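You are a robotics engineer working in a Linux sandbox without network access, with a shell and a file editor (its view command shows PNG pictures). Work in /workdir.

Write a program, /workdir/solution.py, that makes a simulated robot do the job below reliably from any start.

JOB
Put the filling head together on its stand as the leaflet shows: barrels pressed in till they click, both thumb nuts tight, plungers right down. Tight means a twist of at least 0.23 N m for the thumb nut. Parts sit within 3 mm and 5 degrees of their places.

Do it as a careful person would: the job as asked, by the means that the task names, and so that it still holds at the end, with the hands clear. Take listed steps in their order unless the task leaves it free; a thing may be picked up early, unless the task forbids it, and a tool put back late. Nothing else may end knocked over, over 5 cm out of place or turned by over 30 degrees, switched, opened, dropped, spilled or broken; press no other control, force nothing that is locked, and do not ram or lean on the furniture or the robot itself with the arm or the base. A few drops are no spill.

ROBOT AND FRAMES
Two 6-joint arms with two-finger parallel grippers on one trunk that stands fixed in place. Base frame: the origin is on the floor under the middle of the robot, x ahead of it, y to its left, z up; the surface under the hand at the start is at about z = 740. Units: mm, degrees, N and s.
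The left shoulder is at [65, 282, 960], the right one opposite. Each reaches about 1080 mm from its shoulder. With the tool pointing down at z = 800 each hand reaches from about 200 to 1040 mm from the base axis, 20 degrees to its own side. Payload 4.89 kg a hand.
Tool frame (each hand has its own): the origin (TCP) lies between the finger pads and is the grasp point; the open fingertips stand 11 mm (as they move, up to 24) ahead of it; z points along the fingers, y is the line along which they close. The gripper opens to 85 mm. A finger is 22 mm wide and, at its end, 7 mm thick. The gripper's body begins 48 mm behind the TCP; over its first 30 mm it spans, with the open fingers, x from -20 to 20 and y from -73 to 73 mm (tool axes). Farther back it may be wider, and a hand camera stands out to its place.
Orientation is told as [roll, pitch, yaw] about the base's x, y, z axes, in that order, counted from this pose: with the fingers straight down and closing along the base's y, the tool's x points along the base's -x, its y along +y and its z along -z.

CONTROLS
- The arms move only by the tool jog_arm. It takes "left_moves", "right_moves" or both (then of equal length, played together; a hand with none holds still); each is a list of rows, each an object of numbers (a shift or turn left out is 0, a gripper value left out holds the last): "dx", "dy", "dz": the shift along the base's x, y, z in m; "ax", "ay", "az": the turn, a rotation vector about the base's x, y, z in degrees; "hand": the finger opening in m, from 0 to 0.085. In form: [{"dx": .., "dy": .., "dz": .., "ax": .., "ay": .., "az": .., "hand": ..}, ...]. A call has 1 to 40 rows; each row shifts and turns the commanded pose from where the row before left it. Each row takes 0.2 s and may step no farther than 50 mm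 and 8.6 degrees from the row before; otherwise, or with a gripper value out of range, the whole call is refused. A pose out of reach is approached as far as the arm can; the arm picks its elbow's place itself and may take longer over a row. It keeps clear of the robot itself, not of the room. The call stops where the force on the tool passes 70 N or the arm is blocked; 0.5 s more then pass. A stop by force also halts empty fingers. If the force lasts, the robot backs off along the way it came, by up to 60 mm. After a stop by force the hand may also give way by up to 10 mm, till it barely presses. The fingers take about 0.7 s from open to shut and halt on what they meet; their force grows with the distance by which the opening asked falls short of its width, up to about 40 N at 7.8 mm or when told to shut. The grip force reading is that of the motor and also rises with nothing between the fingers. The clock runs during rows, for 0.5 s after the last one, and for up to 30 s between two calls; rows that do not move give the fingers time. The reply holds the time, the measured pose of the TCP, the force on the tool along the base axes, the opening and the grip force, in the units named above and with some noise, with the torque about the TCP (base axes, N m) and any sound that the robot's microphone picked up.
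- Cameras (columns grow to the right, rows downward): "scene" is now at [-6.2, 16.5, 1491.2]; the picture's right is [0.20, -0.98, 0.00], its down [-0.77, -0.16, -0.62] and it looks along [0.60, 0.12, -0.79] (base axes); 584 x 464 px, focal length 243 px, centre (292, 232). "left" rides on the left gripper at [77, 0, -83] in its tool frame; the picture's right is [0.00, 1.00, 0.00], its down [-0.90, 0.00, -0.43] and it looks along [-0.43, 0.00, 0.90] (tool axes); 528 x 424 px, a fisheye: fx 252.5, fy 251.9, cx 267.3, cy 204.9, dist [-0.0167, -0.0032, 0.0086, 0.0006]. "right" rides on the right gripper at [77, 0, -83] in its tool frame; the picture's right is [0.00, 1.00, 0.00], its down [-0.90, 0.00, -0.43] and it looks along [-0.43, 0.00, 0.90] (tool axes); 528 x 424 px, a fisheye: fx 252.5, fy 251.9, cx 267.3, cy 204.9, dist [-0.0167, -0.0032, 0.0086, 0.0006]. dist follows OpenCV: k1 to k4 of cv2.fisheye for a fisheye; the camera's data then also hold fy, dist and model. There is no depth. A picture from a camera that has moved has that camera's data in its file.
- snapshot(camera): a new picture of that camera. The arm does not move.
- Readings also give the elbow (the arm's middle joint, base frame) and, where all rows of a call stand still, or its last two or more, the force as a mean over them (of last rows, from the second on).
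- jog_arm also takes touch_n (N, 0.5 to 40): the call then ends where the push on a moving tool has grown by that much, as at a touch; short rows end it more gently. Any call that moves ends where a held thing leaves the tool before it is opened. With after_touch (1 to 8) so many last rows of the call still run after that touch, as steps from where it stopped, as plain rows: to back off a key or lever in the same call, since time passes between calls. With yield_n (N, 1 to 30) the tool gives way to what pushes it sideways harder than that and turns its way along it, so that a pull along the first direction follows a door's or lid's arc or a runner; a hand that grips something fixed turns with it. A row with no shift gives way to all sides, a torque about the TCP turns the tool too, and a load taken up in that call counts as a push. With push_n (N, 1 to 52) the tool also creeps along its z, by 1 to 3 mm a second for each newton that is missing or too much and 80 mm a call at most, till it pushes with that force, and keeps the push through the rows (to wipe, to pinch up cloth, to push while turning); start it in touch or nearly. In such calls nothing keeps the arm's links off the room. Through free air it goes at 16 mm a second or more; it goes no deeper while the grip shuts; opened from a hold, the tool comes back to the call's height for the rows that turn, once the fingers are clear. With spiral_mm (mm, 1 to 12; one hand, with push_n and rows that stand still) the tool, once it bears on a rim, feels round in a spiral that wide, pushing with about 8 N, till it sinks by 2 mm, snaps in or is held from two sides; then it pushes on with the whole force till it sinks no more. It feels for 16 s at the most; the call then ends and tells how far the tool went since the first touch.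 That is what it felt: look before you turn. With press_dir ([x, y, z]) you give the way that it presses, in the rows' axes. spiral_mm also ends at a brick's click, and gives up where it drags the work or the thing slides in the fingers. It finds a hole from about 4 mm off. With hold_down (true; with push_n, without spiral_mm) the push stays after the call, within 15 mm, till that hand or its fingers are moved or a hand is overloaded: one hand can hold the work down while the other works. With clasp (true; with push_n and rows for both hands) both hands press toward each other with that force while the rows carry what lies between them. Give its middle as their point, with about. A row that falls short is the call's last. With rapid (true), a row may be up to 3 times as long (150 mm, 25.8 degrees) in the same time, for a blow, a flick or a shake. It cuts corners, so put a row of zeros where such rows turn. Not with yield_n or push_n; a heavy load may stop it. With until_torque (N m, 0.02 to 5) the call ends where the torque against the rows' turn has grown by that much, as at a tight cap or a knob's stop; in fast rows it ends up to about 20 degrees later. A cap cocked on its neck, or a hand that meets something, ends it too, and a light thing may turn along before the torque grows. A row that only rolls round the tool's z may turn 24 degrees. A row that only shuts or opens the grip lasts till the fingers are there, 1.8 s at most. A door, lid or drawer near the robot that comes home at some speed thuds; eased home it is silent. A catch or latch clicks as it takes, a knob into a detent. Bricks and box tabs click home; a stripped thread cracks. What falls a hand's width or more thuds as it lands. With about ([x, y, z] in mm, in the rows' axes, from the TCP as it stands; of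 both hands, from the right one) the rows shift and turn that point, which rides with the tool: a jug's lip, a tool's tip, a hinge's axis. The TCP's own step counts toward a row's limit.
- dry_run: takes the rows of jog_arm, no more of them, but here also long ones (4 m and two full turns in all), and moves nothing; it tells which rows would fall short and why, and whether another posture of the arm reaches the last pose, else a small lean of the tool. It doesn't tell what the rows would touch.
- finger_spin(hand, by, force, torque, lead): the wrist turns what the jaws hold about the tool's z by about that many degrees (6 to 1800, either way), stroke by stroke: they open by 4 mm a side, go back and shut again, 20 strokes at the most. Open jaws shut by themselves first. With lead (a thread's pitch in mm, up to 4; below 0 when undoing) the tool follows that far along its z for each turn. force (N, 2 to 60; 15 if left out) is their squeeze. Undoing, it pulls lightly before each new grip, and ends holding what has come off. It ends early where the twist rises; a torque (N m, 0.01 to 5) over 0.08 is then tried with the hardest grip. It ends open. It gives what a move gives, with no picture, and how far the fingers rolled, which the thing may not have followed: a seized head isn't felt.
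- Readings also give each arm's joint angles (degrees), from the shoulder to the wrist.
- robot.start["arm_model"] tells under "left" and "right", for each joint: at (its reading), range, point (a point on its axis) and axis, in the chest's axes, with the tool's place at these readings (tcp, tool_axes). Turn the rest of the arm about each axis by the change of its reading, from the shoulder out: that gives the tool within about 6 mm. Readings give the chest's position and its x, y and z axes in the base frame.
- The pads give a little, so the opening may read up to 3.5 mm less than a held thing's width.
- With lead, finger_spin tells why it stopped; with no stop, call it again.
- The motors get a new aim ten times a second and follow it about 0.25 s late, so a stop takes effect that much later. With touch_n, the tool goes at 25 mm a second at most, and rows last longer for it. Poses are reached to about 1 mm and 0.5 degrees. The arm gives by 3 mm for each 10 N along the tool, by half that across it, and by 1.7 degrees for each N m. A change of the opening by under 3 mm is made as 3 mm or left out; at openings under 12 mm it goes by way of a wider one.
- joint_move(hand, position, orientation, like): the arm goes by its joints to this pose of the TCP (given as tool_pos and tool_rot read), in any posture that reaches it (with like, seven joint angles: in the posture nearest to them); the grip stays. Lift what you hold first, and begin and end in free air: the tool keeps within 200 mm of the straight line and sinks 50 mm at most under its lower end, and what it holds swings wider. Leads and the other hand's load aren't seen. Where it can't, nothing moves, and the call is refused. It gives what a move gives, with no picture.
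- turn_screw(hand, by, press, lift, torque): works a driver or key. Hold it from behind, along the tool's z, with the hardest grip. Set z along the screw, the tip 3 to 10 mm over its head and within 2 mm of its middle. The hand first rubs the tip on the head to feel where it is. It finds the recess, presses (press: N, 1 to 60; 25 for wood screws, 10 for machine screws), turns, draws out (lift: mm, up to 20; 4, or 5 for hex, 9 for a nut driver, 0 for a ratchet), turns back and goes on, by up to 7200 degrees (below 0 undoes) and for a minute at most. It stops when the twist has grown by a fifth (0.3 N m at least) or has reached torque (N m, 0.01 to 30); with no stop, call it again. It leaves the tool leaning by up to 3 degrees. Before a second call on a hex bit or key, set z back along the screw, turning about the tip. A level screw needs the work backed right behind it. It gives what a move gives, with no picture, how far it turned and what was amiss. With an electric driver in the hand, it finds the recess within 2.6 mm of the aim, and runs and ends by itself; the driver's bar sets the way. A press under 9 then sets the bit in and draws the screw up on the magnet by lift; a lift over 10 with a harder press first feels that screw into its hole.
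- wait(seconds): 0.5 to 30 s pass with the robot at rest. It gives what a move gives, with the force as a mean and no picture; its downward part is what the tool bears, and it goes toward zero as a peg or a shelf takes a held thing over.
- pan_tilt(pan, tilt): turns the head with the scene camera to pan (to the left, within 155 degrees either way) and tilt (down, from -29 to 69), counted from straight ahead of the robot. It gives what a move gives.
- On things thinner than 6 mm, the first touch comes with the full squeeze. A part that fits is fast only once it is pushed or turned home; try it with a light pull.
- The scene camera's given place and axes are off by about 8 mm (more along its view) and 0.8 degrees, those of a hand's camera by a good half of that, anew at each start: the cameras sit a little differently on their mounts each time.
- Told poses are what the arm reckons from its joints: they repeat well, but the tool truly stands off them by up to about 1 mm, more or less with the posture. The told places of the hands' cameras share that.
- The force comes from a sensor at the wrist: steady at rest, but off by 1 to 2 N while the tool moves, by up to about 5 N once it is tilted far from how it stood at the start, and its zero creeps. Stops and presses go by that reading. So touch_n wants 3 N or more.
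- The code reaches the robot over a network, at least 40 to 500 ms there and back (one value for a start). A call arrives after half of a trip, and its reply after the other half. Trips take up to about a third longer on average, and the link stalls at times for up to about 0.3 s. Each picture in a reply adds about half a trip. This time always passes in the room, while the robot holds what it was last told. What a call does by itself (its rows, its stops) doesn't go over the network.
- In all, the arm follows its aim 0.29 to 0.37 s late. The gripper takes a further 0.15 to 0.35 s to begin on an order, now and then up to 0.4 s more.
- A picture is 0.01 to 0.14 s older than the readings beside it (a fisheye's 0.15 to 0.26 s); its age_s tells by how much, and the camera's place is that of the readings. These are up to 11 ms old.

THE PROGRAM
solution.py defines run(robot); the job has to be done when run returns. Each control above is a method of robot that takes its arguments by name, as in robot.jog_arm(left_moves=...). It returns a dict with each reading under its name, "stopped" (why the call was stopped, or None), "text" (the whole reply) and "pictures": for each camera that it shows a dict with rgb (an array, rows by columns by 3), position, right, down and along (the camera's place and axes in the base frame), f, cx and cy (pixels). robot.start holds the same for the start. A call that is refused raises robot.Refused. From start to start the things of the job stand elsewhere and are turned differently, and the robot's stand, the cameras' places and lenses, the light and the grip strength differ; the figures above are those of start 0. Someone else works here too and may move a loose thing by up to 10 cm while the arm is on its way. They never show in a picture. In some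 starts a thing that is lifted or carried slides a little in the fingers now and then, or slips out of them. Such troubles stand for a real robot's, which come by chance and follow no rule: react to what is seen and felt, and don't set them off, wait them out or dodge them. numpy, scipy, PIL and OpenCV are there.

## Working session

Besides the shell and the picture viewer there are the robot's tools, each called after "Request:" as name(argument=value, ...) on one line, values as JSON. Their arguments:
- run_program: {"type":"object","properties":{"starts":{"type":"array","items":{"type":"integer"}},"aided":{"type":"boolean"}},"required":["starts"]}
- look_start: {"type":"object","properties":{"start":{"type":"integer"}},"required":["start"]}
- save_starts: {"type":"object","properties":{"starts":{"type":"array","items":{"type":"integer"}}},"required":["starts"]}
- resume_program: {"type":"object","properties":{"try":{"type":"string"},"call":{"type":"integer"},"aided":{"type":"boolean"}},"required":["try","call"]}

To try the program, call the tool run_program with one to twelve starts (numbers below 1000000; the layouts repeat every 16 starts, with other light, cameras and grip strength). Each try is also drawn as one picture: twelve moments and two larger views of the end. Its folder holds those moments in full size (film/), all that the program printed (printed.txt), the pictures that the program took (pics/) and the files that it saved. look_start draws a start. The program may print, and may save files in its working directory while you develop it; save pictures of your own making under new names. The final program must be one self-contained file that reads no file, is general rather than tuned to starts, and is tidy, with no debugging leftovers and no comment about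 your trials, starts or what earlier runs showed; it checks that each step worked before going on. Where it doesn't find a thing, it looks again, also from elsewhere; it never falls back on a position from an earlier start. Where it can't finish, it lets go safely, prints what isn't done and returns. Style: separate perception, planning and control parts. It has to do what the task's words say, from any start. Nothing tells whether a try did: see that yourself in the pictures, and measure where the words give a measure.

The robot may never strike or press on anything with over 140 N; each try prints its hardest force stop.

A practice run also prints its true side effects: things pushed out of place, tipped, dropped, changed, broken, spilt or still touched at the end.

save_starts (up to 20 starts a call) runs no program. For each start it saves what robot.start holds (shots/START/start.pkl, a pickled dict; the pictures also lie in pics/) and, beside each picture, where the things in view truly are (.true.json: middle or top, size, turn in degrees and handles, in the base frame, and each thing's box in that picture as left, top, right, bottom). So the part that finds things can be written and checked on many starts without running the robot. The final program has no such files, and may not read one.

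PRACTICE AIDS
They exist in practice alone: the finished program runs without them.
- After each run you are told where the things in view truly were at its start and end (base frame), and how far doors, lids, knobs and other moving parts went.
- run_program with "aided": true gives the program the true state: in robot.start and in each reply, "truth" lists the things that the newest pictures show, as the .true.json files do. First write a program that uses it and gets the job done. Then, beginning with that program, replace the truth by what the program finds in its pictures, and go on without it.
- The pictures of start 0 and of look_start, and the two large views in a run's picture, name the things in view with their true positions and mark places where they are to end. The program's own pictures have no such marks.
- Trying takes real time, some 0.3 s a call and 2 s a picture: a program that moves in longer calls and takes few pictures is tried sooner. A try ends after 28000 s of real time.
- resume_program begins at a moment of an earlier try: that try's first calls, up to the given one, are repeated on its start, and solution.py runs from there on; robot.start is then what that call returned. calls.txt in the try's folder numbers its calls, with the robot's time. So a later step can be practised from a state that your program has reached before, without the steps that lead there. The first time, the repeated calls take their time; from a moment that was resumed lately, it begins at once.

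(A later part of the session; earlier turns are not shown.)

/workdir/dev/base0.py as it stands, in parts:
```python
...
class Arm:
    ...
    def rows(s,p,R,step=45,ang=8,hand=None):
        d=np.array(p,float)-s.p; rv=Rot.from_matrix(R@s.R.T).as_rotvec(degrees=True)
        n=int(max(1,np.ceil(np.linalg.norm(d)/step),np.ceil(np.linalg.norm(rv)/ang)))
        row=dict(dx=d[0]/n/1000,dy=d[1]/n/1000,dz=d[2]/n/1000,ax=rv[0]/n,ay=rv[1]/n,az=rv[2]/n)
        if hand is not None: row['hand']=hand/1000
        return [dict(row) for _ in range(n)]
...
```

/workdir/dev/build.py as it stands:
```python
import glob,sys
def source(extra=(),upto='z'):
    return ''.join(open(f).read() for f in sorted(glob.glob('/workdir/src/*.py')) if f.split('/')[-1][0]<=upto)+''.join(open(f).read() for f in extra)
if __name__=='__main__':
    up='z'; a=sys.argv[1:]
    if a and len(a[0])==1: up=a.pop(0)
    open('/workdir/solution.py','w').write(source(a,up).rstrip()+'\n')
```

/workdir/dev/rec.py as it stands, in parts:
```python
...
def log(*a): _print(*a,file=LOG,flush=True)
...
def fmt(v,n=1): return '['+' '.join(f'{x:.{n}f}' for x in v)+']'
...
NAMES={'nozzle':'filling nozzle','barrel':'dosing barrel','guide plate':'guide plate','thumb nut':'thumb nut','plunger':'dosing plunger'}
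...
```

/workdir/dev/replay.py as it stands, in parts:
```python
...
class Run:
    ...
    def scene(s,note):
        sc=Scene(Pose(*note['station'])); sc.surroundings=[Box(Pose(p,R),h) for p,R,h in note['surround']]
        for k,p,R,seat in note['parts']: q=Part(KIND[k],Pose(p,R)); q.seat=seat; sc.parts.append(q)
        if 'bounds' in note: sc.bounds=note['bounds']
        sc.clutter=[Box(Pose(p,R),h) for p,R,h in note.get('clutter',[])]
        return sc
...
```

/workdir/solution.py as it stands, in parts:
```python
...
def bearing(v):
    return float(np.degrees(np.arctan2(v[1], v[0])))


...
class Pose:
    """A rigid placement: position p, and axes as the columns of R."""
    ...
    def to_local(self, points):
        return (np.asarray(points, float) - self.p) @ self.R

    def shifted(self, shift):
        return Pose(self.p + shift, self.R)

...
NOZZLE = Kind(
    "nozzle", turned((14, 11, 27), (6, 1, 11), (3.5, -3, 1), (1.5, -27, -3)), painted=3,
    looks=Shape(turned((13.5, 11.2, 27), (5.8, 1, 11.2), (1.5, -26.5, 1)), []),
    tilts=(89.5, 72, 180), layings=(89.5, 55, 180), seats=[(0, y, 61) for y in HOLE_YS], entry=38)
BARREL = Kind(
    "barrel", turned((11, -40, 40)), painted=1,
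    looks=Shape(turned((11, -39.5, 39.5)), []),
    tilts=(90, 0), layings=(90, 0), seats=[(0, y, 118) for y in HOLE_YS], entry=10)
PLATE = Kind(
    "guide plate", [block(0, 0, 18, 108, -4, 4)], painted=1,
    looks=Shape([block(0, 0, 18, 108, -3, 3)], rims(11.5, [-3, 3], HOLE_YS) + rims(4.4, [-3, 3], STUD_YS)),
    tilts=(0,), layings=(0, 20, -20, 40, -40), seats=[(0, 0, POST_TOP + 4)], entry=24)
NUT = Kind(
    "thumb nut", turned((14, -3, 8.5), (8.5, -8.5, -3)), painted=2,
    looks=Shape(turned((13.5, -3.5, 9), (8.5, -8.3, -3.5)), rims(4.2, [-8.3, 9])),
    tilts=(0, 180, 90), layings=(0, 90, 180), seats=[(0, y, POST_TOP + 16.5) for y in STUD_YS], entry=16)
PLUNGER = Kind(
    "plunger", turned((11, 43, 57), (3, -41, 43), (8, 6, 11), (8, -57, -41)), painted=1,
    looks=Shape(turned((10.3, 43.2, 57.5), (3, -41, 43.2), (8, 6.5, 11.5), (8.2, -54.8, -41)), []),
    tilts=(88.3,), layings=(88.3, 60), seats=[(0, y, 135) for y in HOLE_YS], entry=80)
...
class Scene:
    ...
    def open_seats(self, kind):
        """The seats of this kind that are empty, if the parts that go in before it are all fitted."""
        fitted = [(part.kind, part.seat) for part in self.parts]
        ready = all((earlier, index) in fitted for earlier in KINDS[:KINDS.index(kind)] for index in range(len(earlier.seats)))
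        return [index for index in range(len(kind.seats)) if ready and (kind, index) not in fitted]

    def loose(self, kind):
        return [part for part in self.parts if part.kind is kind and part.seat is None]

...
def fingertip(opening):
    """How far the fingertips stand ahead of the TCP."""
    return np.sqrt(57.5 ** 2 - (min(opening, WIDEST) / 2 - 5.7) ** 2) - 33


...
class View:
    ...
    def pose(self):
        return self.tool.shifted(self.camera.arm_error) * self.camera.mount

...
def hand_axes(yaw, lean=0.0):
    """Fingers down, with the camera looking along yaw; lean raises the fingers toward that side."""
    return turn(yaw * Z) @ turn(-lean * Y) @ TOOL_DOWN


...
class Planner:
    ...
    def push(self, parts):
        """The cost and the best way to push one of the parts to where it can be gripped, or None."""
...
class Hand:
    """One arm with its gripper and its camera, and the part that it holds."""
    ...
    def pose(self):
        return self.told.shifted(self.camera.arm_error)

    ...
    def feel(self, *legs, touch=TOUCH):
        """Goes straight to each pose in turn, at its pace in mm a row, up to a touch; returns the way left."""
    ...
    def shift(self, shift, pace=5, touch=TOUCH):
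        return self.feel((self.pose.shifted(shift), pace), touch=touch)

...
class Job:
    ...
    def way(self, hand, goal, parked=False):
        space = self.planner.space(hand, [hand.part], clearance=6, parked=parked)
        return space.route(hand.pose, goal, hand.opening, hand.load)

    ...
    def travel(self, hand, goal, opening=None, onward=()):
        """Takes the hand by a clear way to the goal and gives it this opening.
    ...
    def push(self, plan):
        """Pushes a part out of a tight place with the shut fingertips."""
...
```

```bash
cd /workdir && cat > dev/knock.py <<'E'


# ---- development: a barrel is pushed aslant, and dropped parts are pushed once, to practise the recovery
LIMIT.update(clock=3200,real=6000,trouble=50); DROPS={}; DICE=[None]; KN=[0]; PUSHED=set()
_jog=Hand.jog
def jog(s,rows,**opt):
    if DICE[0] is None: DICE[0]=np.random.default_rng(int(abs(s.robot.start['left_tool_pos'][0]*977+s.robot.start['pictures']['left']['position'][0]*1e3+time.time())))
    if s.part and not opt and len(rows)>7:
        key=s.part.kind,len(CUR[0].scene.open_seats(s.part.kind)); n=DROPS.get(key,0)
        if DICE[0].random()<({NOZZLE:.15,BARREL:.15,PLATE:0,NUT:.25,PLUNGER:.15}[key[0]] if n==0 else 0):
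            DROPS[key]=n+1; k=int(DICE[0].integers(0,min(len(rows),34)-3)); rows=[dict(r) for r in rows[:k+4]]; rows[k]['hand']=min(.085,(s.width+7)/1000)
            log('DROP',s.part.kind.name,k); rows+=[{'hand':0.0},{}]
    return _jog(s,rows,**opt)
Hand.jog=jog
_adv=Job.advance
def advance(s,kind):
    if kind is PLATE and not KN[0]:
        KN[0]=1; part=[p for p in s.scene.parts if p.kind is BARREL][int(DICE[0].integers(3))]; hand=s.hands[0]
        d=s.scene.station.R[:,0]*DICE[0].choice([-1,1]); far=DICE[0].uniform(25,48)
        tool=Pose(part.pose.p+(40-10+fingertip(0))*Z-28*d,hand_axes(bearing(s.scene.station.R[:,0])))
        s.travel(hand,tool.shifted(45*Z),0); hand.feel((tool,4)); left=hand.shift(d*(6+far),3,touch=25); hand.shift(-8*d); hand.shift(60*Z,touch=15)
        log('KNOCK',part.seat,fmt(d),far,left); s.plate_fell=True
    lying=[p for p in s.scene.loose(kind) if any(k[0] is kind for k in DROPS) and p.pose.p[2]<s.scene.table+20]
    if lying and kind not in PUSHED:
        PUSHED.add(kind); way=s.planner.push(lying)
        if way:
            before=way[1].part.pose.p; log('PUSH',kind.name,fmt(s.scene.station.to_local(before),0)); return s.push(way[1])
    return _adv(s,kind)
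Job.advance=advance
_fa=Job.find_again
def find_again(s,part):
    _fa(s,part)
    log('TRUTH',[(fmt(s.scene.station.to_local(np.array(t['centre'])),0),t['tilt']) for t in TRUTH[0] if t['name']==NAMES[part.kind.name]])
Job.find_again=find_again
E
python3 dev/build.py && (OMP_NUM_THREADS=1 timeout 500 python3 dev/mock.py plain 3 2>&1 | tail -3); python3 dev/build.py dev/rec.py dev/knock.py; python3 -c "import ast;ast.parse(open('solution.py').read())"
```

```text
3: ok t984 calls247 snaps82 lay2 single0/12 slowest1 real32   
```

Request:
run_program(starts=[96,97,98,99,100,101,102,103,104], aided=true)

```text
start 96: the program ran to its end; ended at 1709 s after 409 calls; force stops 2, the hardest at 78 N; side effects: none; picture: runs/018_start96/film.png
truly, at the start (base frame, mm): filling nozzle middle [426.0, 327.0, 754.0], turned 89.0 degrees; dosing plunger middle [634.0, -106.0, 803.0], turned -90.0 degrees; filling nozzle middle [477.0, 228.0, 754.0], turned -102.0 degrees; dosing plunger middle [634.0, -150.0, 803.0], turned -90.0 degrees; filling nozzle middle [715.0, 349.0, 754.0], turned -73.0 degrees; dosing plunger middle [634.0, -194.0, 803.0], turned -90.0 degrees; guide plate middle [504.0, 65.0, 760.0], turned -90.0 degrees; dosing barrel middle [578.0, 367.0, 751.0], turned -150.0 degrees; dosing barrel middle [614.0, 298.0, 755.0], turned 164.0 degrees; dosing barrel middle [662.0, 213.0, 754.0], turned 7.0 degrees; thumb nut middle [418.0, 40.0, 748.0], turned 92.0 degrees; thumb nut middle [546.0, -166.0, 748.0], turned -134.0 degrees
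truly, at the end (base frame, mm): filling nozzle middle [624.0, 65.0, 801.0], turned 165.0 degrees; dosing plunger middle [624.0, 107.0, 875.0], turned 32.0 degrees; filling nozzle middle [624.0, 107.0, 801.0], turned -132.0 degrees; dosing plunger middle [624.0, 23.0, 875.0], turned -135.0 degrees; filling nozzle middle [624.0, 23.0, 801.0], turned 122.0 degrees; dosing plunger middle [624.0, 65.0, 875.0], turned 15.0 degrees; guide plate middle [624.0, 65.0, 884.0], turned 90.0 degrees; dosing barrel middle [624.0, 65.0, 858.0], turned -135.0 degrees; dosing barrel middle [624.0, 107.0, 858.0], turned 154.0 degrees; dosing barrel middle [624.0, 23.0, 858.0], turned -168.0 degrees; thumb nut middle [624.0, 159.0, 896.0], turned 146.0 degrees; thumb nut middle [624.0, -29.0, 896.0], turned -60.0 degrees; vaporiser body middle [569.0, -540.0, 778.0], turned -90.0 degrees; cell cover middle [539.0, -370.0, 748.0], turned -90.0 degrees; battery cell middle [629.0, -392.0, 778.0], turned -90.0 degrees; battery cell middle [629.0, -348.0, 778.0], turned -90.0 degrees
Nozzle 1 is set into the shelf.
Nozzle 2 is set into the shelf.
Mishap: the nozzle slipped out of the left hand.
Nozzle 3 is set into the shelf.
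Barrel 1 is pressed in till it clicked.
Barrel 2 is pressed in till it clicked.
Barrel 3 is pressed in till it clicked.
Mishap: the left arm didn't get where it was sent: stopped in row 9 (left hand): the force on the tool passed its limit at 70 N (the readings are from after the stop); the commanded pose is now the measured one.
Mishap: the left arm didn't get where it was sent: stopped in row 10 (left hand): the force on the tool passed its limit at 78 N (the readings are from after the stop); the commanded pose is now the measured one.
The fingers didn't get a good hold of the guide plate; looking again.
Barrel 1 no longer sits right.
The barrel met a rim; lifting it again.
The barrel met a rim; lifting it again.
Nozzle 1 no longer sits right.
The fingers didn't get a good hold of the nozzle; looking again.
The fingers didn't get a good hold of the nozzle; looking again.
The fingers didn't get a good hold of the nozzle; looking again.
Nozzle 1 is set into the shelf.
Barrel 1 is pressed in till it clicked.
Guide plate 1 is pressed down to its stop.
Thumb nut 1 is tightened to 0.4 N m.
Thumb nut 2 is tightened to 0.4 N m.
Plunger 1 is pressed down to its stop.
Plunger 2 is pressed down to its stop.
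Plunger 3 is pressed down to its stop.
The filling head is put together.

start 97: the program ran to its end; ended at 1548 s after 429 calls; force stops 0; side effects: none; picture: runs/018_start97/film.png
truly, at the start (base frame, mm): filling nozzle middle [717.0, 156.0, 754.0], turned -160.0 degrees; dosing plunger middle [634.0, -156.0, 803.0], turned -90.0 degrees; filling nozzle middle [622.0, 177.0, 751.0], turned 40.0 degrees; dosing plunger middle [634.0, -200.0, 803.0], turned -90.0 degrees; filling nozzle middle [432.0, 219.0, 754.0], turned 89.0 degrees; dosing plunger middle [634.0, -244.0, 803.0], turned -90.0 degrees; guide plate middle [504.0, 15.0, 760.0], turned -90.0 degrees; dosing barrel middle [680.0, 279.0, 752.0], turned -31.0 degrees; dosing barrel middle [689.0, 212.0, 751.0], turned 42.0 degrees; dosing barrel middle [717.0, 99.0, 751.0], turned 82.0 degrees; thumb nut middle [546.0, -165.0, 748.0], turned -55.0 degrees; thumb nut middle [425.0, -168.0, 748.0], turned 41.0 degrees; battery cell middle [629.0, -398.0, 778.0], turned -90.0 degrees; cell cover middle [539.0, -420.0, 748.0], turned -90.0 degrees; battery cell middle [629.0, -442.0, 778.0], turned -90.0 degrees; leaflet middle [877.0, -16.0, 873.0], turned -91.0 degrees
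truly, at the end (base frame, mm): filling nozzle middle [624.0, 57.0, 801.0], turned -132.0 degrees; dosing plunger middle [623.0, 57.0, 875.0], turned 45.0 degrees; filling nozzle middle [624.0, -27.0, 801.0], turned -147.0 degrees; dosing plunger middle [624.0, -27.0, 875.0], turned 56.0 degrees; filling nozzle middle [624.0, 15.0, 801.0], turned 168.0 degrees; dosing plunger middle [624.0, 15.0, 875.0], turned 29.0 degrees; guide plate middle [624.0, 15.0, 884.0], turned 90.0 degrees; dosing barrel middle [624.0, 15.0, 858.0], turned 180.0 degrees; dosing barrel middle [624.0, -27.0, 858.0], turned 173.0 degrees; dosing barrel middle [624.0, 57.0, 858.0], turned -165.0 degrees; thumb nut middle [624.0, 109.0, 896.0], turned -27.0 degrees; thumb nut middle [624.0, -79.0, 896.0], turned 116.0 degrees; cell cover middle [539.0, -420.0, 748.0], turned -90.0 degrees; vaporiser body middle [569.0, -590.0, 778.0], turned -90.0 degrees; battery cell middle [629.0, -442.0, 778.0], turned -90.0 degrees; battery cell middle [629.0, -398.0, 778.0], turned -90.0 degrees
Nozzle 1 is set into the shelf.
Nozzle 2 is set into the shelf.
Nozzle 3 is set into the shelf.
Barrel 1 is pressed in till it clicked.
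Barrel 2 is pressed in till it clicked.
Mishap: the barrel slipped out of the left hand.
Barrel 3 is pressed in till it clicked.
Mishap: the guide plate slipped out of the left hand.
Barrel 2 no longer sits right.
Barrel 2 is pressed with 35 N.
Guide plate 1 is pressed down to its stop.
Thumb nut 1 is tightened to 0.4 N m.
Mishap: the thumb nut slipped out of the right hand.
Thumb nut 2 is tightened to 0.4 N m.
Plunger 1 is pressed down to its stop.
Plunger 2 is pressed down to its stop.
Plunger 3 is pressed down to its stop.
The filling head is put together.

start 98: the program ran to its end; ended at 1172 s after 330 calls; force stops 0; side effects: none; picture: runs/018_start98/film.png
truly, at the start (base frame, mm): filling nozzle middle [534.0, 107.0, 754.0], turned 71.0 degrees; dosing plunger middle [734.0, -156.0, 803.0], turned -90.0 degrees; filling nozzle middle [651.0, 107.0, 754.0], turned 101.0 degrees; dosing plunger middle [734.0, -200.0, 803.0], turned -90.0 degrees; filling nozzle middle [465.0, -66.0, 754.0], turned 31.0 degrees; dosing plunger middle [734.0, -244.0, 803.0], turned -90.0 degrees; guide plate middle [604.0, 15.0, 760.0], turned -90.0 degrees; dosing barrel middle [730.0, 314.0, 754.0], turned 130.0 degrees; dosing barrel middle [878.0, 271.0, 751.0], turned -29.0 degrees; dosing barrel middle [691.0, 195.0, 751.0], turned -11.0 degrees; thumb nut middle [654.0, -213.0, 748.0], turned 122.0 degrees; thumb nut middle [515.0, -316.0, 748.0], turned -122.0 degrees
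truly, at the end (base frame, mm): filling nozzle middle [724.0, 15.0, 801.0], turned 175.0 degrees; dosing plunger middle [723.0, 57.0, 875.0], turned 44.0 degrees; filling nozzle middle [724.0, 57.0, 801.0], turned -155.0 degrees; dosing plunger middle [724.0, -26.0, 875.0], turned 45.0 degrees; filling nozzle middle [724.0, -27.0, 801.0], turned 124.0 degrees; dosing plunger middle [724.0, 15.0, 875.0], turned 1.0 degrees; guide plate middle [725.0, 15.0, 884.0], turned -90.0 degrees; dosing barrel middle [724.0, 15.0, 858.0], turned 176.0 degrees; dosing barrel middle [724.0, -27.0, 858.0], turned -161.0 degrees; dosing barrel middle [724.0, 57.0, 858.0], turned 149.0 degrees; thumb nut middle [724.0, 109.0, 896.0], turned 153.0 degrees; thumb nut middle [724.0, -79.0, 896.0], turned -74.0 degrees
Nozzle 1 is set into the shelf.
Nozzle 2 is set into the shelf.
Mishap: the nozzle slipped out of the left hand.
Nozzle 3 is set into the shelf.
Barrel 1 is pressed in till it clicked.
Barrel 2 is pressed in till it clicked.
Barrel 3 is pressed in till it clicked.
Barrel 1 no longer sits right.
Barrel 1 is pressed with 35 N.
The guide plate met a rim; lifting it again.
Guide plate 1 is pressed down to its stop.
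Thumb nut 1 is tightened to 0.4 N m.
Mishap: the thumb nut slipped out of the right hand.
Thumb nut 2 is tightened to 0.4 N m.
Plunger 1 is pressed down to its stop.
Plunger 2 is pressed down to its stop.
Plunger 3 is pressed down to its stop.
The filling head is put together.

start 99: the program ran to its end; ended at 1182 s after 321 calls; force stops 0; side effects: none; picture: runs/018_start99/film.png
truly, at the start (base frame, mm): filling nozzle middle [578.0, 280.0, 750.0], turned 157.0 degrees; dosing plunger middle [634.0, -156.0, 803.0], turned -90.0 degrees; filling nozzle middle [413.0, 159.0, 754.0], turned -99.0 degrees; dosing plunger middle [634.0, -200.0, 803.0], turned -90.0 degrees; filling nozzle middle [534.0, -19.0, 750.0], turned -136.0 degrees; dosing plunger middle [634.0, -244.0, 803.0], turned -90.0 degrees; guide plate middle [504.0, 15.0, 760.0], turned -90.0 degrees; dosing barrel middle [777.0, 271.0, 751.0], turned 119.0 degrees; dosing barrel middle [675.0, 164.0, 753.0], turned -63.0 degrees; dosing barrel middle [730.0, 134.0, 751.0], turned -3.0 degrees; thumb nut middle [589.0, -193.0, 748.0], turned 6.0 degrees; thumb nut middle [499.0, -343.0, 748.0], turned -131.0 degrees; leaflet middle [868.0, -5.0, 873.0], turned -87.0 degrees; battery cell middle [629.0, -398.0, 778.0], turned -90.0 degrees; battery cell middle [629.0, -442.0, 778.0], turned -90.0 degrees; cell cover middle [539.0, -420.0, 748.0], turned -90.0 degrees
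truly, at the end (base frame, mm): filling nozzle middle [624.0, -27.0, 801.0], turned -12.0 degrees; dosing plunger middle [624.0, 57.0, 875.0], turned 29.0 degrees; filling nozzle middle [624.0, 15.0, 801.0], turned 165.0 degrees; dosing plunger middle [624.0, -27.0, 875.0], turned 46.0 degrees; filling nozzle middle [624.0, 57.0, 801.0], turned 22.0 degrees; dosing plunger middle [624.0, 14.0, 875.0], turned 15.0 degrees; guide plate middle [624.0, 14.0, 884.0], turned -90.0 degrees; dosing barrel middle [624.0, 15.0, 858.0], turned 170.0 degrees; dosing barrel middle [624.0, 57.0, 858.0], turned 133.0 degrees; dosing barrel middle [624.0, -27.0, 858.0], turned 30.0 degrees; thumb nut middle [624.0, 109.0, 896.0], turned -176.0 degrees; thumb nut middle [624.0, -79.0, 896.0], turned -58.0 degrees; cell cover middle [539.0, -420.0, 748.0], turned -90.0 degrees; vaporiser body middle [569.0, -590.0, 778.0], turned -90.0 degrees; battery cell middle [629.0, -442.0, 778.0], turned -90.0 degrees; battery cell middle [629.0, -398.0, 778.0], turned -90.0 degrees
Nozzle 1 is set into the shelf.
Nozzle 2 is set into the shelf.
Nozzle 3 is set into the shelf.
Barrel 1 is pressed in till it clicked.
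Mishap: the barrel slipped out of the left hand.
Barrel 2 is pressed in till it clicked.
Barrel 3 is pressed in till it clicked.
Barrel 1 no longer sits right.
Barrel 1 is pressed with 35 N.
Guide plate 1 is pressed down to its stop.
Thumb nut 1 is tightened to 0.4 N m.
Thumb nut 2 is tightened to 0.4 N m.
Plunger 1 is pressed down to its stop.
Plunger 2 is pressed down to its stop.
Plunger 3 is pressed down to its stop.
The filling head is put together.

start 100: the program ran to its end; ended at 545 s after 159 calls; force stops 0; side effects: none; picture: runs/018_start100/film.png
truly, at the start (base frame, mm): filling nozzle middle [417.0, 245.0, 754.0], turned -8.0 degrees; dosing plunger middle [684.0, -206.0, 803.0], turned -90.0 degrees; filling nozzle middle [787.0, 72.0, 754.0], turned 85.0 degrees; dosing plunger middle [684.0, -250.0, 803.0], turned -90.0 degrees; filling nozzle middle [768.0, -161.0, 754.0], turned 68.0 degrees; dosing plunger middle [684.0, -294.0, 803.0], turned -90.0 degrees; guide plate middle [554.0, -35.0, 760.0], turned -90.0 degrees; dosing barrel middle [851.0, 177.0, 751.0], turned -45.0 degrees; dosing barrel middle [684.0, 180.0, 784.0], turned -90.0 degrees; dosing barrel middle [777.0, 126.0, 751.0], turned 78.0 degrees; thumb nut middle [611.0, -131.0, 748.0], turned 168.0 degrees; thumb nut middle [611.0, -245.0, 748.0], turned -116.0 degrees; battery cell middle [679.0, -448.0, 778.0], turned -90.0 degrees
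truly, at the end (base frame, mm): filling nozzle middle [674.0, -77.0, 801.0], turned 107.0 degrees; dosing plunger middle [684.0, -206.0, 803.0], turned -90.0 degrees; filling nozzle middle [674.0, -35.0, 801.0], turned 152.0 degrees; dosing plunger middle [684.0, -250.0, 803.0], turned -90.0 degrees; filling nozzle middle [674.0, 7.0, 801.0], turned -133.0 degrees; dosing plunger middle [684.0, -294.0, 803.0], turned -90.0 degrees; guide plate middle [554.0, -35.0, 760.0], turned -90.0 degrees; dosing barrel middle [933.0, 126.0, 751.0], turned -89.0 degrees; dosing barrel middle [674.0, -35.0, 858.0], turned 165.0 degrees; dosing barrel middle [674.0, -77.0, 858.0], turned -163.0 degrees; thumb nut middle [611.0, -131.0, 748.0], turned 168.0 degrees; thumb nut middle [611.0, -245.0, 748.0], turned -116.0 degrees; cell cover middle [589.0, -470.0, 748.0], turned -90.0 degrees
Nozzle 1 is set into the shelf.
Nozzle 2 is set into the shelf.
Nozzle 3 is set into the shelf.
Barrel 1 is pressed in till it clicked.
The barrel isn't where it was; looking for it.
Barrel 2 is pressed in till it clicked.
Mishap: the left arm has no clear way.
Mishap: the left arm has no clear way.
Mishap: the left arm has no clear way.
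Mishap: the left arm has no clear way.
Mishap: the left arm has no clear way.
Mishap: the left arm has no clear way.
Mishap: the left arm has no clear way.
Mishap: the left arm has no clear way.
Mishap: the left arm has no clear way.
Mishap: the left arm has no clear way.
Mishap: the left arm has no clear way.
Mishap: the left arm has no clear way.
Mishap: the left arm has no clear way.
Mishap: the left arm has no clear way.
Mishap: the left arm has no clear way.
Not done: barrel 3, guide plate 1, thumb nut 1, thumb nut 2, plunger 1, plunger 2, plunger 3.

start 101: the program ran to its end; ended at 1383 s after 353 calls; force stops 0; side effects: none; picture: runs/018_start101/film.png
truly, at the start (base frame, mm): filling nozzle middle [768.0, 134.0, 750.0], turned 57.0 degrees; dosing plunger middle [684.0, -206.0, 803.0], turned -90.0 degrees; filling nozzle middle [449.0, 174.0, 754.0], turned -171.0 degrees; dosing plunger middle [684.0, -250.0, 803.0], turned -90.0 degrees; filling nozzle middle [746.0, 194.0, 754.0], turned 68.0 degrees; dosing plunger middle [684.0, -294.0, 803.0], turned -90.0 degrees; guide plate middle [554.0, -35.0, 760.0], turned -90.0 degrees; dosing barrel middle [894.0, 224.0, 751.0], turned -50.0 degrees; dosing barrel middle [650.0, 157.0, 751.0], turned -2.0 degrees; dosing barrel middle [753.0, 106.0, 751.0], turned 51.0 degrees; thumb nut middle [570.0, -187.0, 748.0], turned 164.0 degrees; thumb nut middle [426.0, -197.0, 748.0], turned 175.0 degrees; battery cell middle [679.0, -448.0, 778.0], turned -90.0 degrees; cell cover middle [589.0, -470.0, 748.0], turned -90.0 degrees; battery cell middle [679.0, -492.0, 778.0], turned -90.0 degrees
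truly, at the end (base frame, mm): filling nozzle middle [674.0, 7.0, 801.0], turned -23.0 degrees; dosing plunger middle [674.0, 7.0, 875.0], turned 45.0 degrees; filling nozzle middle [674.0, -35.0, 801.0], turned 169.0 degrees; dosing plunger middle [674.0, -77.0, 875.0], turned 31.0 degrees; filling nozzle middle [674.0, -77.0, 801.0], turned 78.0 degrees; dosing plunger middle [674.0, -35.0, 875.0], turned 15.0 degrees; guide plate middle [674.0, -35.0, 884.0], turned -90.0 degrees; dosing barrel middle [674.0, -77.0, 858.0], turned -165.0 degrees; dosing barrel middle [674.0, 7.0, 858.0], turned 179.0 degrees; dosing barrel middle [674.0, -35.0, 858.0], turned -38.0 degrees; thumb nut middle [674.0, 59.0, 896.0], turned 153.0 degrees; thumb nut middle [674.0, -129.0, 896.0], turned -107.0 degrees; cell cover middle [589.0, -470.0, 748.0], turned -90.0 degrees
Nozzle 1 is set into the shelf.
Nozzle 2 is set into the shelf.
Nozzle 3 is set into the shelf.
Barrel 1 is pressed in till it clicked.
Barrel 2 is pressed in till it clicked.
Barrel 3 is pressed in till it clicked.
Barrel 2 no longer sits right.
The barrel isn't home yet.
Barrel 2 is pressed in till it clicked.
Mishap: the guide plate slipped out of the left hand.
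Guide plate 1 is pressed down to its stop.
Thumb nut 1 is tightened to 0.4 N m.
Mishap: the thumb nut slipped out of the right hand.
Thumb nut 2 is tightened to 0.4 N m.
Plunger 1 is pressed down to its stop.
Plunger 2 is pressed down to its stop.
Plunger 3 is pressed down to its stop.
The filling head is put together.

start 102: the program ran to its end; ended at 1139 s after 314 calls; force stops 0; side effects: none; picture: runs/018_start102/film.png
truly, at the start (base frame, mm): filling nozzle middle [795.0, 256.0, 754.0], turned 119.0 degrees; dosing plunger middle [634.0, -106.0, 803.0], turned -90.0 degrees; filling nozzle middle [460.0, 264.0, 754.0], turned 71.0 degrees; dosing plunger middle [634.0, -150.0, 803.0], turned -90.0 degrees; filling nozzle middle [638.0, 389.0, 750.0], turned 109.0 degrees; dosing plunger middle [634.0, -194.0, 803.0], turned -90.0 degrees; guide plate middle [504.0, 65.0, 760.0], turned -90.0 degrees; dosing barrel middle [676.0, 339.0, 751.0], turned 4.0 degrees; dosing barrel middle [689.0, 240.0, 751.0], turned -2.0 degrees; dosing barrel middle [720.0, 205.0, 751.0], turned -17.0 degrees; thumb nut middle [499.0, -96.0, 748.0], turned 40.0 degrees; thumb nut middle [466.0, -176.0, 748.0], turned 23.0 degrees; battery cell middle [629.0, -348.0, 778.0], turned -90.0 degrees; battery cell middle [629.0, -392.0, 778.0], turned -90.0 degrees; cell cover middle [539.0, -370.0, 748.0], turned -90.0 degrees; leaflet middle [859.0, -17.0, 873.0], turned -90.0 degrees
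truly, at the end (base frame, mm): filling nozzle middle [624.0, 107.0, 801.0], turned -133.0 degrees; dosing plunger middle [624.0, 106.0, 875.0], turned 46.0 degrees; filling nozzle middle [624.0, 65.0, 801.0], turned 170.0 degrees; dosing plunger middle [624.0, 22.0, 875.0], turned 30.0 degrees; filling nozzle middle [624.0, 23.0, 801.0], turned 133.0 degrees; dosing plunger middle [623.0, 65.0, 875.0], turned 15.0 degrees; guide plate middle [624.0, 65.0, 884.0], turned -90.0 degrees; dosing barrel middle [624.0, 65.0, 858.0], turned -120.0 degrees; dosing barrel middle [624.0, 23.0, 858.0], turned 6.0 degrees; dosing barrel middle [624.0, 107.0, 858.0], turned 90.0 degrees; thumb nut middle [624.0, 159.0, 896.0], turned 133.0 degrees; thumb nut middle [624.0, -29.0, 896.0], turned -97.0 degrees; vaporiser body middle [569.0, -540.0, 778.0], turned -90.0 degrees; cell cover middle [539.0, -370.0, 748.0], turned -90.0 degrees; battery cell middle [629.0, -392.0, 778.0], turned -90.0 degrees; battery cell middle [629.0, -348.0, 778.0], turned -90.0 degrees
Nozzle 1 is set into the shelf.
Nozzle 2 is set into the shelf.
Nozzle 3 is set into the shelf.
Barrel 1 is pressed in till it clicked.
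Barrel 2 is pressed in till it clicked.
Mishap: the barrel slipped out of the left hand.
Barrel 3 is pressed in till it clicked.
Barrel 1 no longer sits right.
No barrel can be gripped as it lies.
The barrel isn't home yet.
Barrel 1 is pressed with 35 N.
Guide plate 1 is pressed down to its stop.
Thumb nut 1 is tightened to 0.4 N m.
Thumb nut 2 is tightened to 0.4 N m.
Plunger 1 is pressed down to its stop.
Plunger 2 is pressed down to its stop.
Plunger 3 is pressed down to its stop.
The filling head is put together.

start 103: the program ran to its end; ended at 1245 s after 344 calls; force stops 0; side effects: none; picture: runs/018_start103/film.png
truly, at the start (base frame, mm): filling nozzle middle [773.0, 105.0, 754.0], turned -28.0 degrees; dosing plunger middle [684.0, -206.0, 803.0], turned -90.0 degrees; filling nozzle middle [548.0, 207.0, 754.0], turned 16.0 degrees; dosing plunger middle [684.0, -250.0, 803.0], turned -90.0 degrees; filling nozzle middle [480.0, 147.0, 754.0], turned -107.0 degrees; dosing plunger middle [684.0, -294.0, 803.0], turned -90.0 degrees; guide plate middle [554.0, -35.0, 760.0], turned -90.0 degrees; dosing barrel middle [749.0, 265.0, 751.0], turned -139.0 degrees; dosing barrel middle [768.0, 178.0, 751.0], turned 23.0 degrees; dosing barrel middle [684.0, 136.0, 784.0], turned -90.0 degrees; thumb nut middle [571.0, -190.0, 748.0], turned 100.0 degrees; thumb nut middle [547.0, -335.0, 748.0], turned 21.0 degrees; battery cell middle [679.0, -448.0, 778.0], turned -90.0 degrees; battery cell middle [679.0, -492.0, 778.0], turned -90.0 degrees; cell cover middle [589.0, -470.0, 748.0], turned -90.0 degrees
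truly, at the end (base frame, mm): filling nozzle middle [674.0, 7.0, 801.0], turned -133.0 degrees; dosing plunger middle [674.0, 6.0, 875.0], turned 45.0 degrees; filling nozzle middle [674.0, -77.0, 801.0], turned -103.0 degrees; dosing plunger middle [674.0, -78.0, 875.0], turned 46.0 degrees; filling nozzle middle [674.0, -35.0, 801.0], turned 168.0 degrees; dosing plunger middle [673.0, -35.0, 875.0], turned 15.0 degrees; guide plate middle [674.0, -35.0, 884.0], turned 90.0 degrees; dosing barrel middle [674.0, -77.0, 858.0], turned -30.0 degrees; dosing barrel middle [674.0, 7.0, 858.0], turned 167.0 degrees; dosing barrel middle [674.0, -35.0, 858.0], turned 135.0 degrees; thumb nut middle [674.0, 59.0, 896.0], turned 33.0 degrees; thumb nut middle [674.0, -129.0, 896.0], turned 97.0 degrees; cell cover middle [589.0, -470.0, 748.0], turned -90.0 degrees
Nozzle 1 is set into the shelf.
Nozzle 2 is set into the shelf.
Nozzle 3 is set into the shelf.
Barrel 1 is pressed in till it clicked.
Barrel 2 is pressed in till it clicked.
Barrel 3 is pressed in till it clicked.
Barrel 2 no longer sits right.
The barrel isn't home yet.
Barrel 2 is pressed with 35 N.
Guide plate 1 is pressed down to its stop.
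Thumb nut 1 is tightened to 0.4 N m.
Mishap: the thumb nut slipped out of the right hand.
Thumb nut 2 is tightened to 0.4 N m.
Plunger 1 is pressed down to its stop.
Plunger 2 is pressed down to its stop.
Plunger 3 is pressed down to its stop.
The filling head is put together.

start 104: the program ran to its end; ended at 1319 s after 347 calls; force stops 0; side effects: none; picture: runs/018_start104/film.png
truly, at the start (base frame, mm): filling nozzle middle [427.0, -25.0, 754.0], turned -127.0 degrees; dosing plunger middle [634.0, -206.0, 803.0], turned -90.0 degrees; filling nozzle middle [524.0, 305.0, 754.0], turned -143.0 degrees; dosing plunger middle [634.0, -250.0, 803.0], turned -90.0 degrees; filling nozzle middle [371.0, 131.0, 754.0], turned 176.0 degrees; dosing plunger middle [634.0, -294.0, 803.0], turned -90.0 degrees; guide plate middle [504.0, -35.0, 760.0], turned -90.0 degrees; dosing barrel middle [806.0, 261.0, 751.0], turned 20.0 degrees; dosing barrel middle [715.0, 154.0, 751.0], turned 146.0 degrees; dosing barrel middle [572.0, 168.0, 751.0], turned 3.0 degrees; thumb nut middle [435.0, -173.0, 748.0], turned -145.0 degrees; thumb nut middle [515.0, -240.0, 748.0], turned -134.0 degrees; battery cell middle [629.0, -448.0, 778.0], turned -90.0 degrees; battery cell middle [629.0, -492.0, 778.0], turned -90.0 degrees; cell cover middle [539.0, -470.0, 748.0], turned -90.0 degrees
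truly, at the end (base frame, mm): filling nozzle middle [624.0, 7.0, 801.0], turned -124.0 degrees; dosing plunger middle [624.0, 7.0, 875.0], turned 30.0 degrees; filling nozzle middle [624.0, -77.0, 801.0], turned 127.0 degrees; dosing plunger middle [623.0, -77.0, 875.0], turned 30.0 degrees; filling nozzle middle [624.0, -35.0, 801.0], turned -160.0 degrees; dosing plunger middle [624.0, -35.0, 875.0], turned -165.0 degrees; guide plate middle [623.0, -35.0, 884.0], turned 90.0 degrees; dosing barrel middle [624.0, -35.0, 858.0], turned 167.0 degrees; dosing barrel middle [624.0, -77.0, 858.0], turned 135.0 degrees; dosing barrel middle [624.0, 7.0, 858.0], turned 150.0 degrees; thumb nut middle [624.0, -129.0, 896.0], turned -65.0 degrees; thumb nut middle [624.0, 59.0, 896.0], turned -51.0 degrees; cell cover middle [539.0, -470.0, 748.0], turned -90.0 degrees; battery cell middle [629.0, -492.0, 778.0], turned -90.0 degrees; battery cell middle [629.0, -448.0, 778.0], turned -90.0 degrees; vaporiser body middle [569.0, -640.0, 778.0], turned -90.0 degrees
Mishap: the nozzle slipped out of the left hand.
Nozzle 1 is set into the shelf.
Nozzle 2 is set into the shelf.
Nozzle 3 is set into the shelf.
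Barrel 1 is pressed in till it clicked.
Barrel 2 is pressed in till it clicked.
Mishap: the barrel slipped out of the left hand.
Barrel 3 is pressed in till it clicked.
Barrel 2 no longer sits right.
The barrel isn't home yet.
The barrel isn't home yet.
Barrel 2 is pressed with 35 N.
Guide plate 1 is pressed down to its stop.
Thumb nut 1 is tightened to 0.4 N m.
Thumb nut 2 is tightened to 0.4 N m.
Plunger 1 is pressed down to its stop.
Plunger 2 is pressed down to its stop.
Plunger 3 is pressed down to its stop.
The filling head is put together.
```

```bash
cd /workdir; grep -n "" runs/018_start100/log.txt | sed -n '/Barrel 1 is/,$p' | cut -c1-210 | head -120
```

```text
164:!!! Barrel 1 is pressed in till it clicked.
165:next_pick === barrel left direct=True at[177 212 11] slant55 w22 c0.3 open38 lean35 camz0.8 lift1 (0.3s)
166:  #121 r2 t370 l jog 17  [799.7 175.6 803.9] F[0 -0 0] w38.0  
167:  #122 r2 snap left
168:fit_again barrel m0.00 s0.00 moved[0.0 0.0 0.0] 0.0deg err[74.5 51.7 -0.7] tilt 90.0/90 (0.2s)
169:!!! The barrel isn't where it was; looking for it.
170:  #123 r1 t372 l jog 5  [784.0 171.0 879.4] F[-1 -0 0] w38.0  
171:  #124 r1 snap left
172:  #125 r2 t377 l jog 20  [845.0 245.4 879.8] F[-1 -0 -2] w38.0  
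173:  #126 r2 snap left
174:  #127 r2 t381 l jog 14  [865.6 192.9 894.7] F[-2 0 -0] w38.0  
175:  #128 r2 snap left
176:find_parts 3v barrel [259 162 11]90 (0.8s)
177:TRUTH [('[259 162 11]', 90), ('[-0 -0 118]', 0), ('[103 161 11]', 90)]
178:next_pick === barrel left direct=True at[103 161 11] slant65 w22 c1.0 open38 lean25 camz0.9 lift1 (0.4s)
179:  #129 r4 t388 l jog 25  [753.1 132.1 811.6] F[-0 0 0] w38.0  
180:  #130 r1 snap left
181:fit_again barrel m0.84 s0.69 moved[0.3 -0.4 0.0] 0.4deg err[0.9 0.2 -0.7] tilt 90.0/90 (0.2s)
182:  #131 r2 t393 l jog 17 touch_n=5.0 [754.5 131.1 766.9] F[-0 -0 -0] w38.0  
183:  #132 r1 t394 l jog 3  [754.5 131.1 766.9] F[-0 0 -0] w22.1  
184:  #133 r2 t397 l jog 11 touch_n=10 [754.6 131.2 806.7] F[-0 0 -0] w22.1  
185:  #134 r6 t406 l jog 40  [657.7 -80.8 935.8] F[1 -2 1] w22.1  
186:  #135 r1 t407 l jog 3  [657.6 -80.7 906.8] F[0 -2 -0] w22.1  
187:  #136 r1 snap left
188:  #137 r1 t409 r jog 4  [757.0 -223.5 934.0] F[-0 0 -1] w32.7  
189:  #138 r1 snap right
190:fit_held 2v barrel m0.84 s0.61 moved[-1.0 -0.3 0.2] 0.1deg err[0.9 -0.0 -0.5] tilt 0.4/1 (0.4s)
191:line_up short0 az15 (1.2s)
192:  #139 r4 t414 l jog 16 touch_n=5.0 [658.5 -80.8 882.2] F[1 -1 3] w22.1  
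193:lower True part-seat [-0.6 -0.5 1.3] (0.0s)
194:  #140 r3 t417 l jog 20 touch_n=22.0 [658.1 -80.2 881.1] F[2 -1 2] w22.1 stopped in row 13 (left hand): TOUCH ['heard: snap']
195:  #141 r1 t419 l jog 3  [658.0 -80.2 880.0] F[0 -2 0] w26.7  
196:  #142 r1 t422 l jog 11 touch_n=10 [619.3 -91.8 899.2] F[1 -2 -0] w26.7  
197:  #143 r1 snap left
198:  #144 r1 snap right
199:fit_seated 2v barrel m0.81 s0.65 moved[0.2 0.2 0.5] 0.5deg err[0.6 0.5 0.1] tilt 0.5/0 (0.1s)
200:!!! Barrel 2 is pressed in till it clicked.
201:next_pick === barrel left direct=True at[259 162 11] slant65 w22 c3.0 open32 lean26 camz0.9 lift1 (1.2s)
202:  #145 r4 t432 l jog 3  [619.3 -91.8 899.2] F[0 -2 0] w32.0  
203:!!! Mishap: the left arm has no clear way.
204:next_pick === barrel left direct=False at[259 162 11] slant55 w22 c2.8 open38 lean36 camz0.8 lift1 (1.3s)
205:  #146 r7 t447 l jog 3  [619.3 -91.8 899.2] F[0 -2 -0] w38.0  
206:!!! Mishap: the left arm has no clear way.
207:next_pick === barrel left direct=False at[259 162 11] slant65 w22 c3.5 open38 lean26 camz0.9 lift1 (1.8s)
208:  #147 r7 t465 l jog 3  [619.3 -91.8 899.2] F[0 -2 0] w38.0  
209:!!! Mishap: the left arm has no clear way.
210:next_pick === barrel left direct=False at[259 162 11] slant78 w22 c3.5 open38 lean14 camz1.0 lift1 (2.0s)
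211:  #148 r7 t481 l jog 3  [619.3 -91.8 899.2] F[0 -2 -0] w38.0  
212:!!! Mishap: the left arm has no clear way.
213:next_pick === barrel left direct=False at[259 162 11] slant90 w22 c3.9 open38 lean8 camz1.0 lift1 (1.7s)
214:  #149 r11 t502 l jog 40  [846.4 206.8 931.3] F[-1 0 -0] w38.0  
215:  #150 r2 t504 l jog 7  [918.3 136.2 812.0] F[-0 1 0] w38.0  
216:  #151 r1 snap left
217:fit_again barrel m0.84 s0.73 moved[-0.1 0.7 0.0] 0.0deg err[0.7 0.8 -0.7] tilt 90.0/90 (0.2s)
218:  #152 r3 t509 l jog 17 touch_n=5.0 [918.3 130.5 767.3] F[-1 0 0] w38.0  
219:  #153 r2 t511 l jog 3  [918.3 130.5 767.3] F[-2 0 0] w21.1  
220:  #154 r2 t514 l jog 11 touch_n=10 [918.0 130.3 807.4] F[-1 1 -1] w21.1  
221:laying_out [-248 163 28] (0.4s)
222:!!! Mishap: the left arm has no clear way.
223:laying_out [-248 163 28] (0.1s)
224:!!! Mishap: the left arm has no clear way.
225:laying_out [-248 163 28] (0.1s)
226:!!! Mishap: the left arm has no clear way.
227:laying_out [-248 163 28] (0.1s)
228:!!! Mishap: the left arm has no clear way.
229:laying_out [-248 163 28] (0.1s)
230:!!! Mishap: the left arm has no clear way.
231:laying_out [-248 163 28] (0.1s)
232:!!! Mishap: the left arm has no clear way.
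233:laying_out [-248 163 28] (0.1s)
234:!!! Mishap: the left arm has no clear way.
235:laying_out [-248 163 28] (0.2s)
236:!!! Mishap: the left arm has no clear way.
237:laying_out [-248 163 28] (0.1s)
238:!!! Mishap: the left arm has no clear way.
239:laying_out [-248 163 28] (0.1s)
240:!!! Mishap: the left arm has no clear way.
241:laying_out [-248 163 28] (0.1s)
242:!!! Mishap: the left arm has no clear way.
243:  #155 r10 t527 l jog 25 touch_n=4 [918.2 130.4 767.3] F[-0 0 0] w21.1 stopped in row 16 (left hand): TOUCH 
244:  #156 r1 t529 l jog 3  [918.2 130.4 767.3] F[-0 0 -1] w25.1  
245:  #157 r2 t532 l jog 12 touch_n=10 [918.5 130.3 812.5] F[0 0 -0] w25.1  
246:  #158 r5 t540 l jog 36  [379.2 480.0 1119.1] F[-1 0 1] w25.1  
247:  #159 r4 t545 r jog 18  [380.1 -479.9 1120.2] F[-0 -0 -0] w32.7  
248:!!! Not done: barrel 3, guide plate 1, thumb nut 1, thumb nut 2, plunger 1, plunger 2, plunger 3.
249:real 762 cpu 155
```

```bash
cd /workdir && grep -n "" runs/018_start96/log.txt | sed -n '/Barrel 3 is/,/Barrel 1 no longer/p' | cut -c1-230 | head -90
```

```text
199:!!! Barrel 3 is pressed in till it clicked.
200:  #141 r3 t468 r jog 21  [379.5 -480.3 1119.5] F[0 -0 -0] w85.2  
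201:  #142 r3 t474 l jog 18  [652.6 65.1 957.4] F[-0 0 -0] w0.0  
202:  #143 r2 t477 l jog 14 touch_n=5.0 [652.4 64.5 912.6] F[0 1 0] w0.0  
203:  #144 r3 t482 l jog 17 touch_n=25 [608.2 64.4 912.4] F[-0 0 0] w0.0  
204:  #145 r1 t484 l jog 4 touch_n=5.0 [616.8 64.8 912.5] F[-0 -0 0] w0.0  
205:  #146 r3 t488 l jog 15 touch_n=15 [616.4 64.9 972.6] F[0 0 -0] w0.0  
206:KNOCK 0 [-1.0 0.0 -0.0] 37.64344585598836 0.29999999999998295
207:next_pick === guide plate left direct=True at[-120 -0 20] slant0 w36 c0.0 open52 lean0 camz0.0 lift1 (1.1s)
208:  #147 r2 t491 l jog 15  [557.0 61.4 912.8] F[-2 0 6] w0.0 stopped in row 9 (left hand): the force on the tool passed its limit at 70 N (the readings are from after the stop) ['heard: pop', 'stops so far: 1, the hardest at 70 
209:!!! Mishap: the left arm didn't get where it was sent: stopped in row 9 (left hand): the force on the tool passed its limit at 70 N (the readings are from after the stop); the commanded pose is now the measured one.
210:next_pick === guide plate left direct=True at[-120 -0 20] slant0 w36 c1.5 open52 lean0 camz0.0 lift1 (0.2s)
211:  #148 r2 t494 l jog 22  [547.3 55.8 906.5] F[-2 -1 9] w0.0 stopped in row 10 (left hand): the force on the tool passed its limit at 78 N (the readings are from after the stop) ['stops so far: 2, the hardest at 78 N']
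212:!!! Mishap: the left arm didn't get where it was sent: stopped in row 10 (left hand): the force on the tool passed its limit at 78 N (the readings are from after the stop); the commanded pose is now the measured one.
213:next_pick === guide plate left direct=True at[-120 -0 20] slant0 w36 c1.5 open52 lean0 camz0.0 lift1 (0.1s)
214:  #149 r3 t500 l jog 16  [504.1 94.7 815.4] F[-0 1 -0] w52.8  ['stops so far: 2, the hardest at 78 N']
215:  #150 r2 snap left
216:fit_again guide plate m0.48 s0.63 moved[-0.1 -0.1 -0.0] 0.0deg err[0.2 -0.0 -0.1] tilt 0.1/0 (0.3s)
217:  #151 r1 t502 l jog 16 touch_n=5.0 [504.0 94.5 802.8] F[0 1 1] w52.8 stopped in row 5 (left hand): TOUCH ['stops so far: 2, the hardest at 78 N']
218:!!! The fingers didn't get a good hold of the guide plate; looking again.
219:  #152 r1 t504 l jog 5 touch_n=15 [504.1 94.3 816.3] F[-0 0 0] w52.8  ['stops so far: 2, the hardest at 78 N']
220:  #153 r2 snap left
221:  #154 r4 t514 l jog 38  [533.4 123.8 873.9] F[0 1 -1] w52.8  ['stops so far: 2, the hardest at 78 N']
222:  #155 r2 snap left
223:  #156 r3 t520 l jog 20  [444.8 93.4 872.8] F[-2 -1 -0] w52.8  ['stops so far: 2, the hardest at 78 N']
224:  #157 r2 snap left
225:find_parts 3v guide plate [-120 0 20]0 (5.2s)
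226:TRUTH [('[-120 -0 20]', 0)]
227:next_pick === guide plate left direct=True at[-120 0 20] slant0 w36 c2.5 open52 lean0 camz0.0 lift1 (0.1s)
228:  #158 r5 t532 l jog 22  [504.4 65.7 826.0] F[0 0 -0] w52.8  ['stops so far: 2, the hardest at 78 N']
229:  #159 r2 snap left
230:fit_again guide plate m0.66 s0.54 moved[0.2 -0.1 -0.0] 0.0deg err[0.3 0.1 -0.6] tilt 0.2/0 (0.3s)
231:  #160 r2 t537 l jog 17 touch_n=5.0 [504.1 64.6 779.7] F[0 0 0] w52.8  ['stops so far: 2, the hardest at 78 N']
232:  #161 r2 t540 l jog 3  [504.1 64.6 779.8] F[0 0 0] w36.0  ['stops so far: 2, the hardest at 78 N']
233:  #162 r3 t543 l jog 12 touch_n=10 [504.2 64.9 825.0] F[0 -0 -2] w36.0  ['stops so far: 2, the hardest at 78 N']
234:laying_out [-240 -350 24] (0.2s)
235:  #163 r3 t548 l jog 18  [384.3 -285.3 798.9] F[0 0 -2] w36.0  ['stops so far: 2, the hardest at 78 N']
236:  #164 r3 t553 l jog 22 touch_n=4 [384.6 -285.0 763.7] F[1 0 -0] w36.0 stopped in row 20 (left hand): TOUCH ['stops so far: 2, the hardest at 78 N']
237:  #165 r1 t554 l jog 3  [384.6 -284.9 763.7] F[0 1 1] w40.4  ['stops so far: 2, the hardest at 78 N']
238:  #166 r2 t558 l jog 12 touch_n=10 [384.1 -284.9 808.6] F[-0 0 -0] w40.4  ['stops so far: 2, the hardest at 78 N']
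239:  #167 r2 snap left
240:  #168 r3 t564 l jog 22  [438.8 -249.0 873.4] F[1 0 -1] w40.4  ['stops so far: 2, the hardest at 78 N']
241:  #169 r2 snap left
242:  #170 r3 t569 r jog 15  [493.9 -476.2 836.3] F[0 -2 1] w85.2  ['stops so far: 2, the hardest at 78 N']
243:  #171 r2 snap right
244:find_parts 3v guide plate [-239 -350 4]0 (2.1s)
245:TRUTH [('[-239 -350 4]', 0)]
246:  #172 r4 t577 l jog 15  [536.3 -78.5 904.9] F[-1 -2 1] w40.4  ['stops so far: 2, the hardest at 78 N']
247:  #173 r2 snap left
248:  #174 r2 t581 l jog 12  [653.4 123.7 979.0] F[1 0 -1] w40.4  ['stops so far: 2, the hardest at 78 N']
249:  #175 r2 snap left
250:  #176 r3 t587 l jog 20  [564.9 93.7 979.2] F[-1 -0 0] w40.4  ['stops so far: 2, the hardest at 78 N']
251:  #177 r1 snap left
252:fit_seated 3v barrel m0.74 s0.67 moved[-0.2 -0.0 0.3] 0.4deg err[-0.1 0.1 0.2] tilt 0.4/0 (0.2s)
253:fit_seated 3v barrel m0.76 s0.57 moved[-0.3 -0.2 0.2] 0.1deg err[-0.2 -0.1 0.1] tilt 0.1/0 (0.2s)
254:fit_seated 3v barrel m0.00 s0.13 moved[-0.7 0.2 -0.6] 1.4deg err[-0.6 -41.7 -0.8] tilt 1.4/0 (0.2s)
255:!!! Barrel 1 no longer sits right.
```

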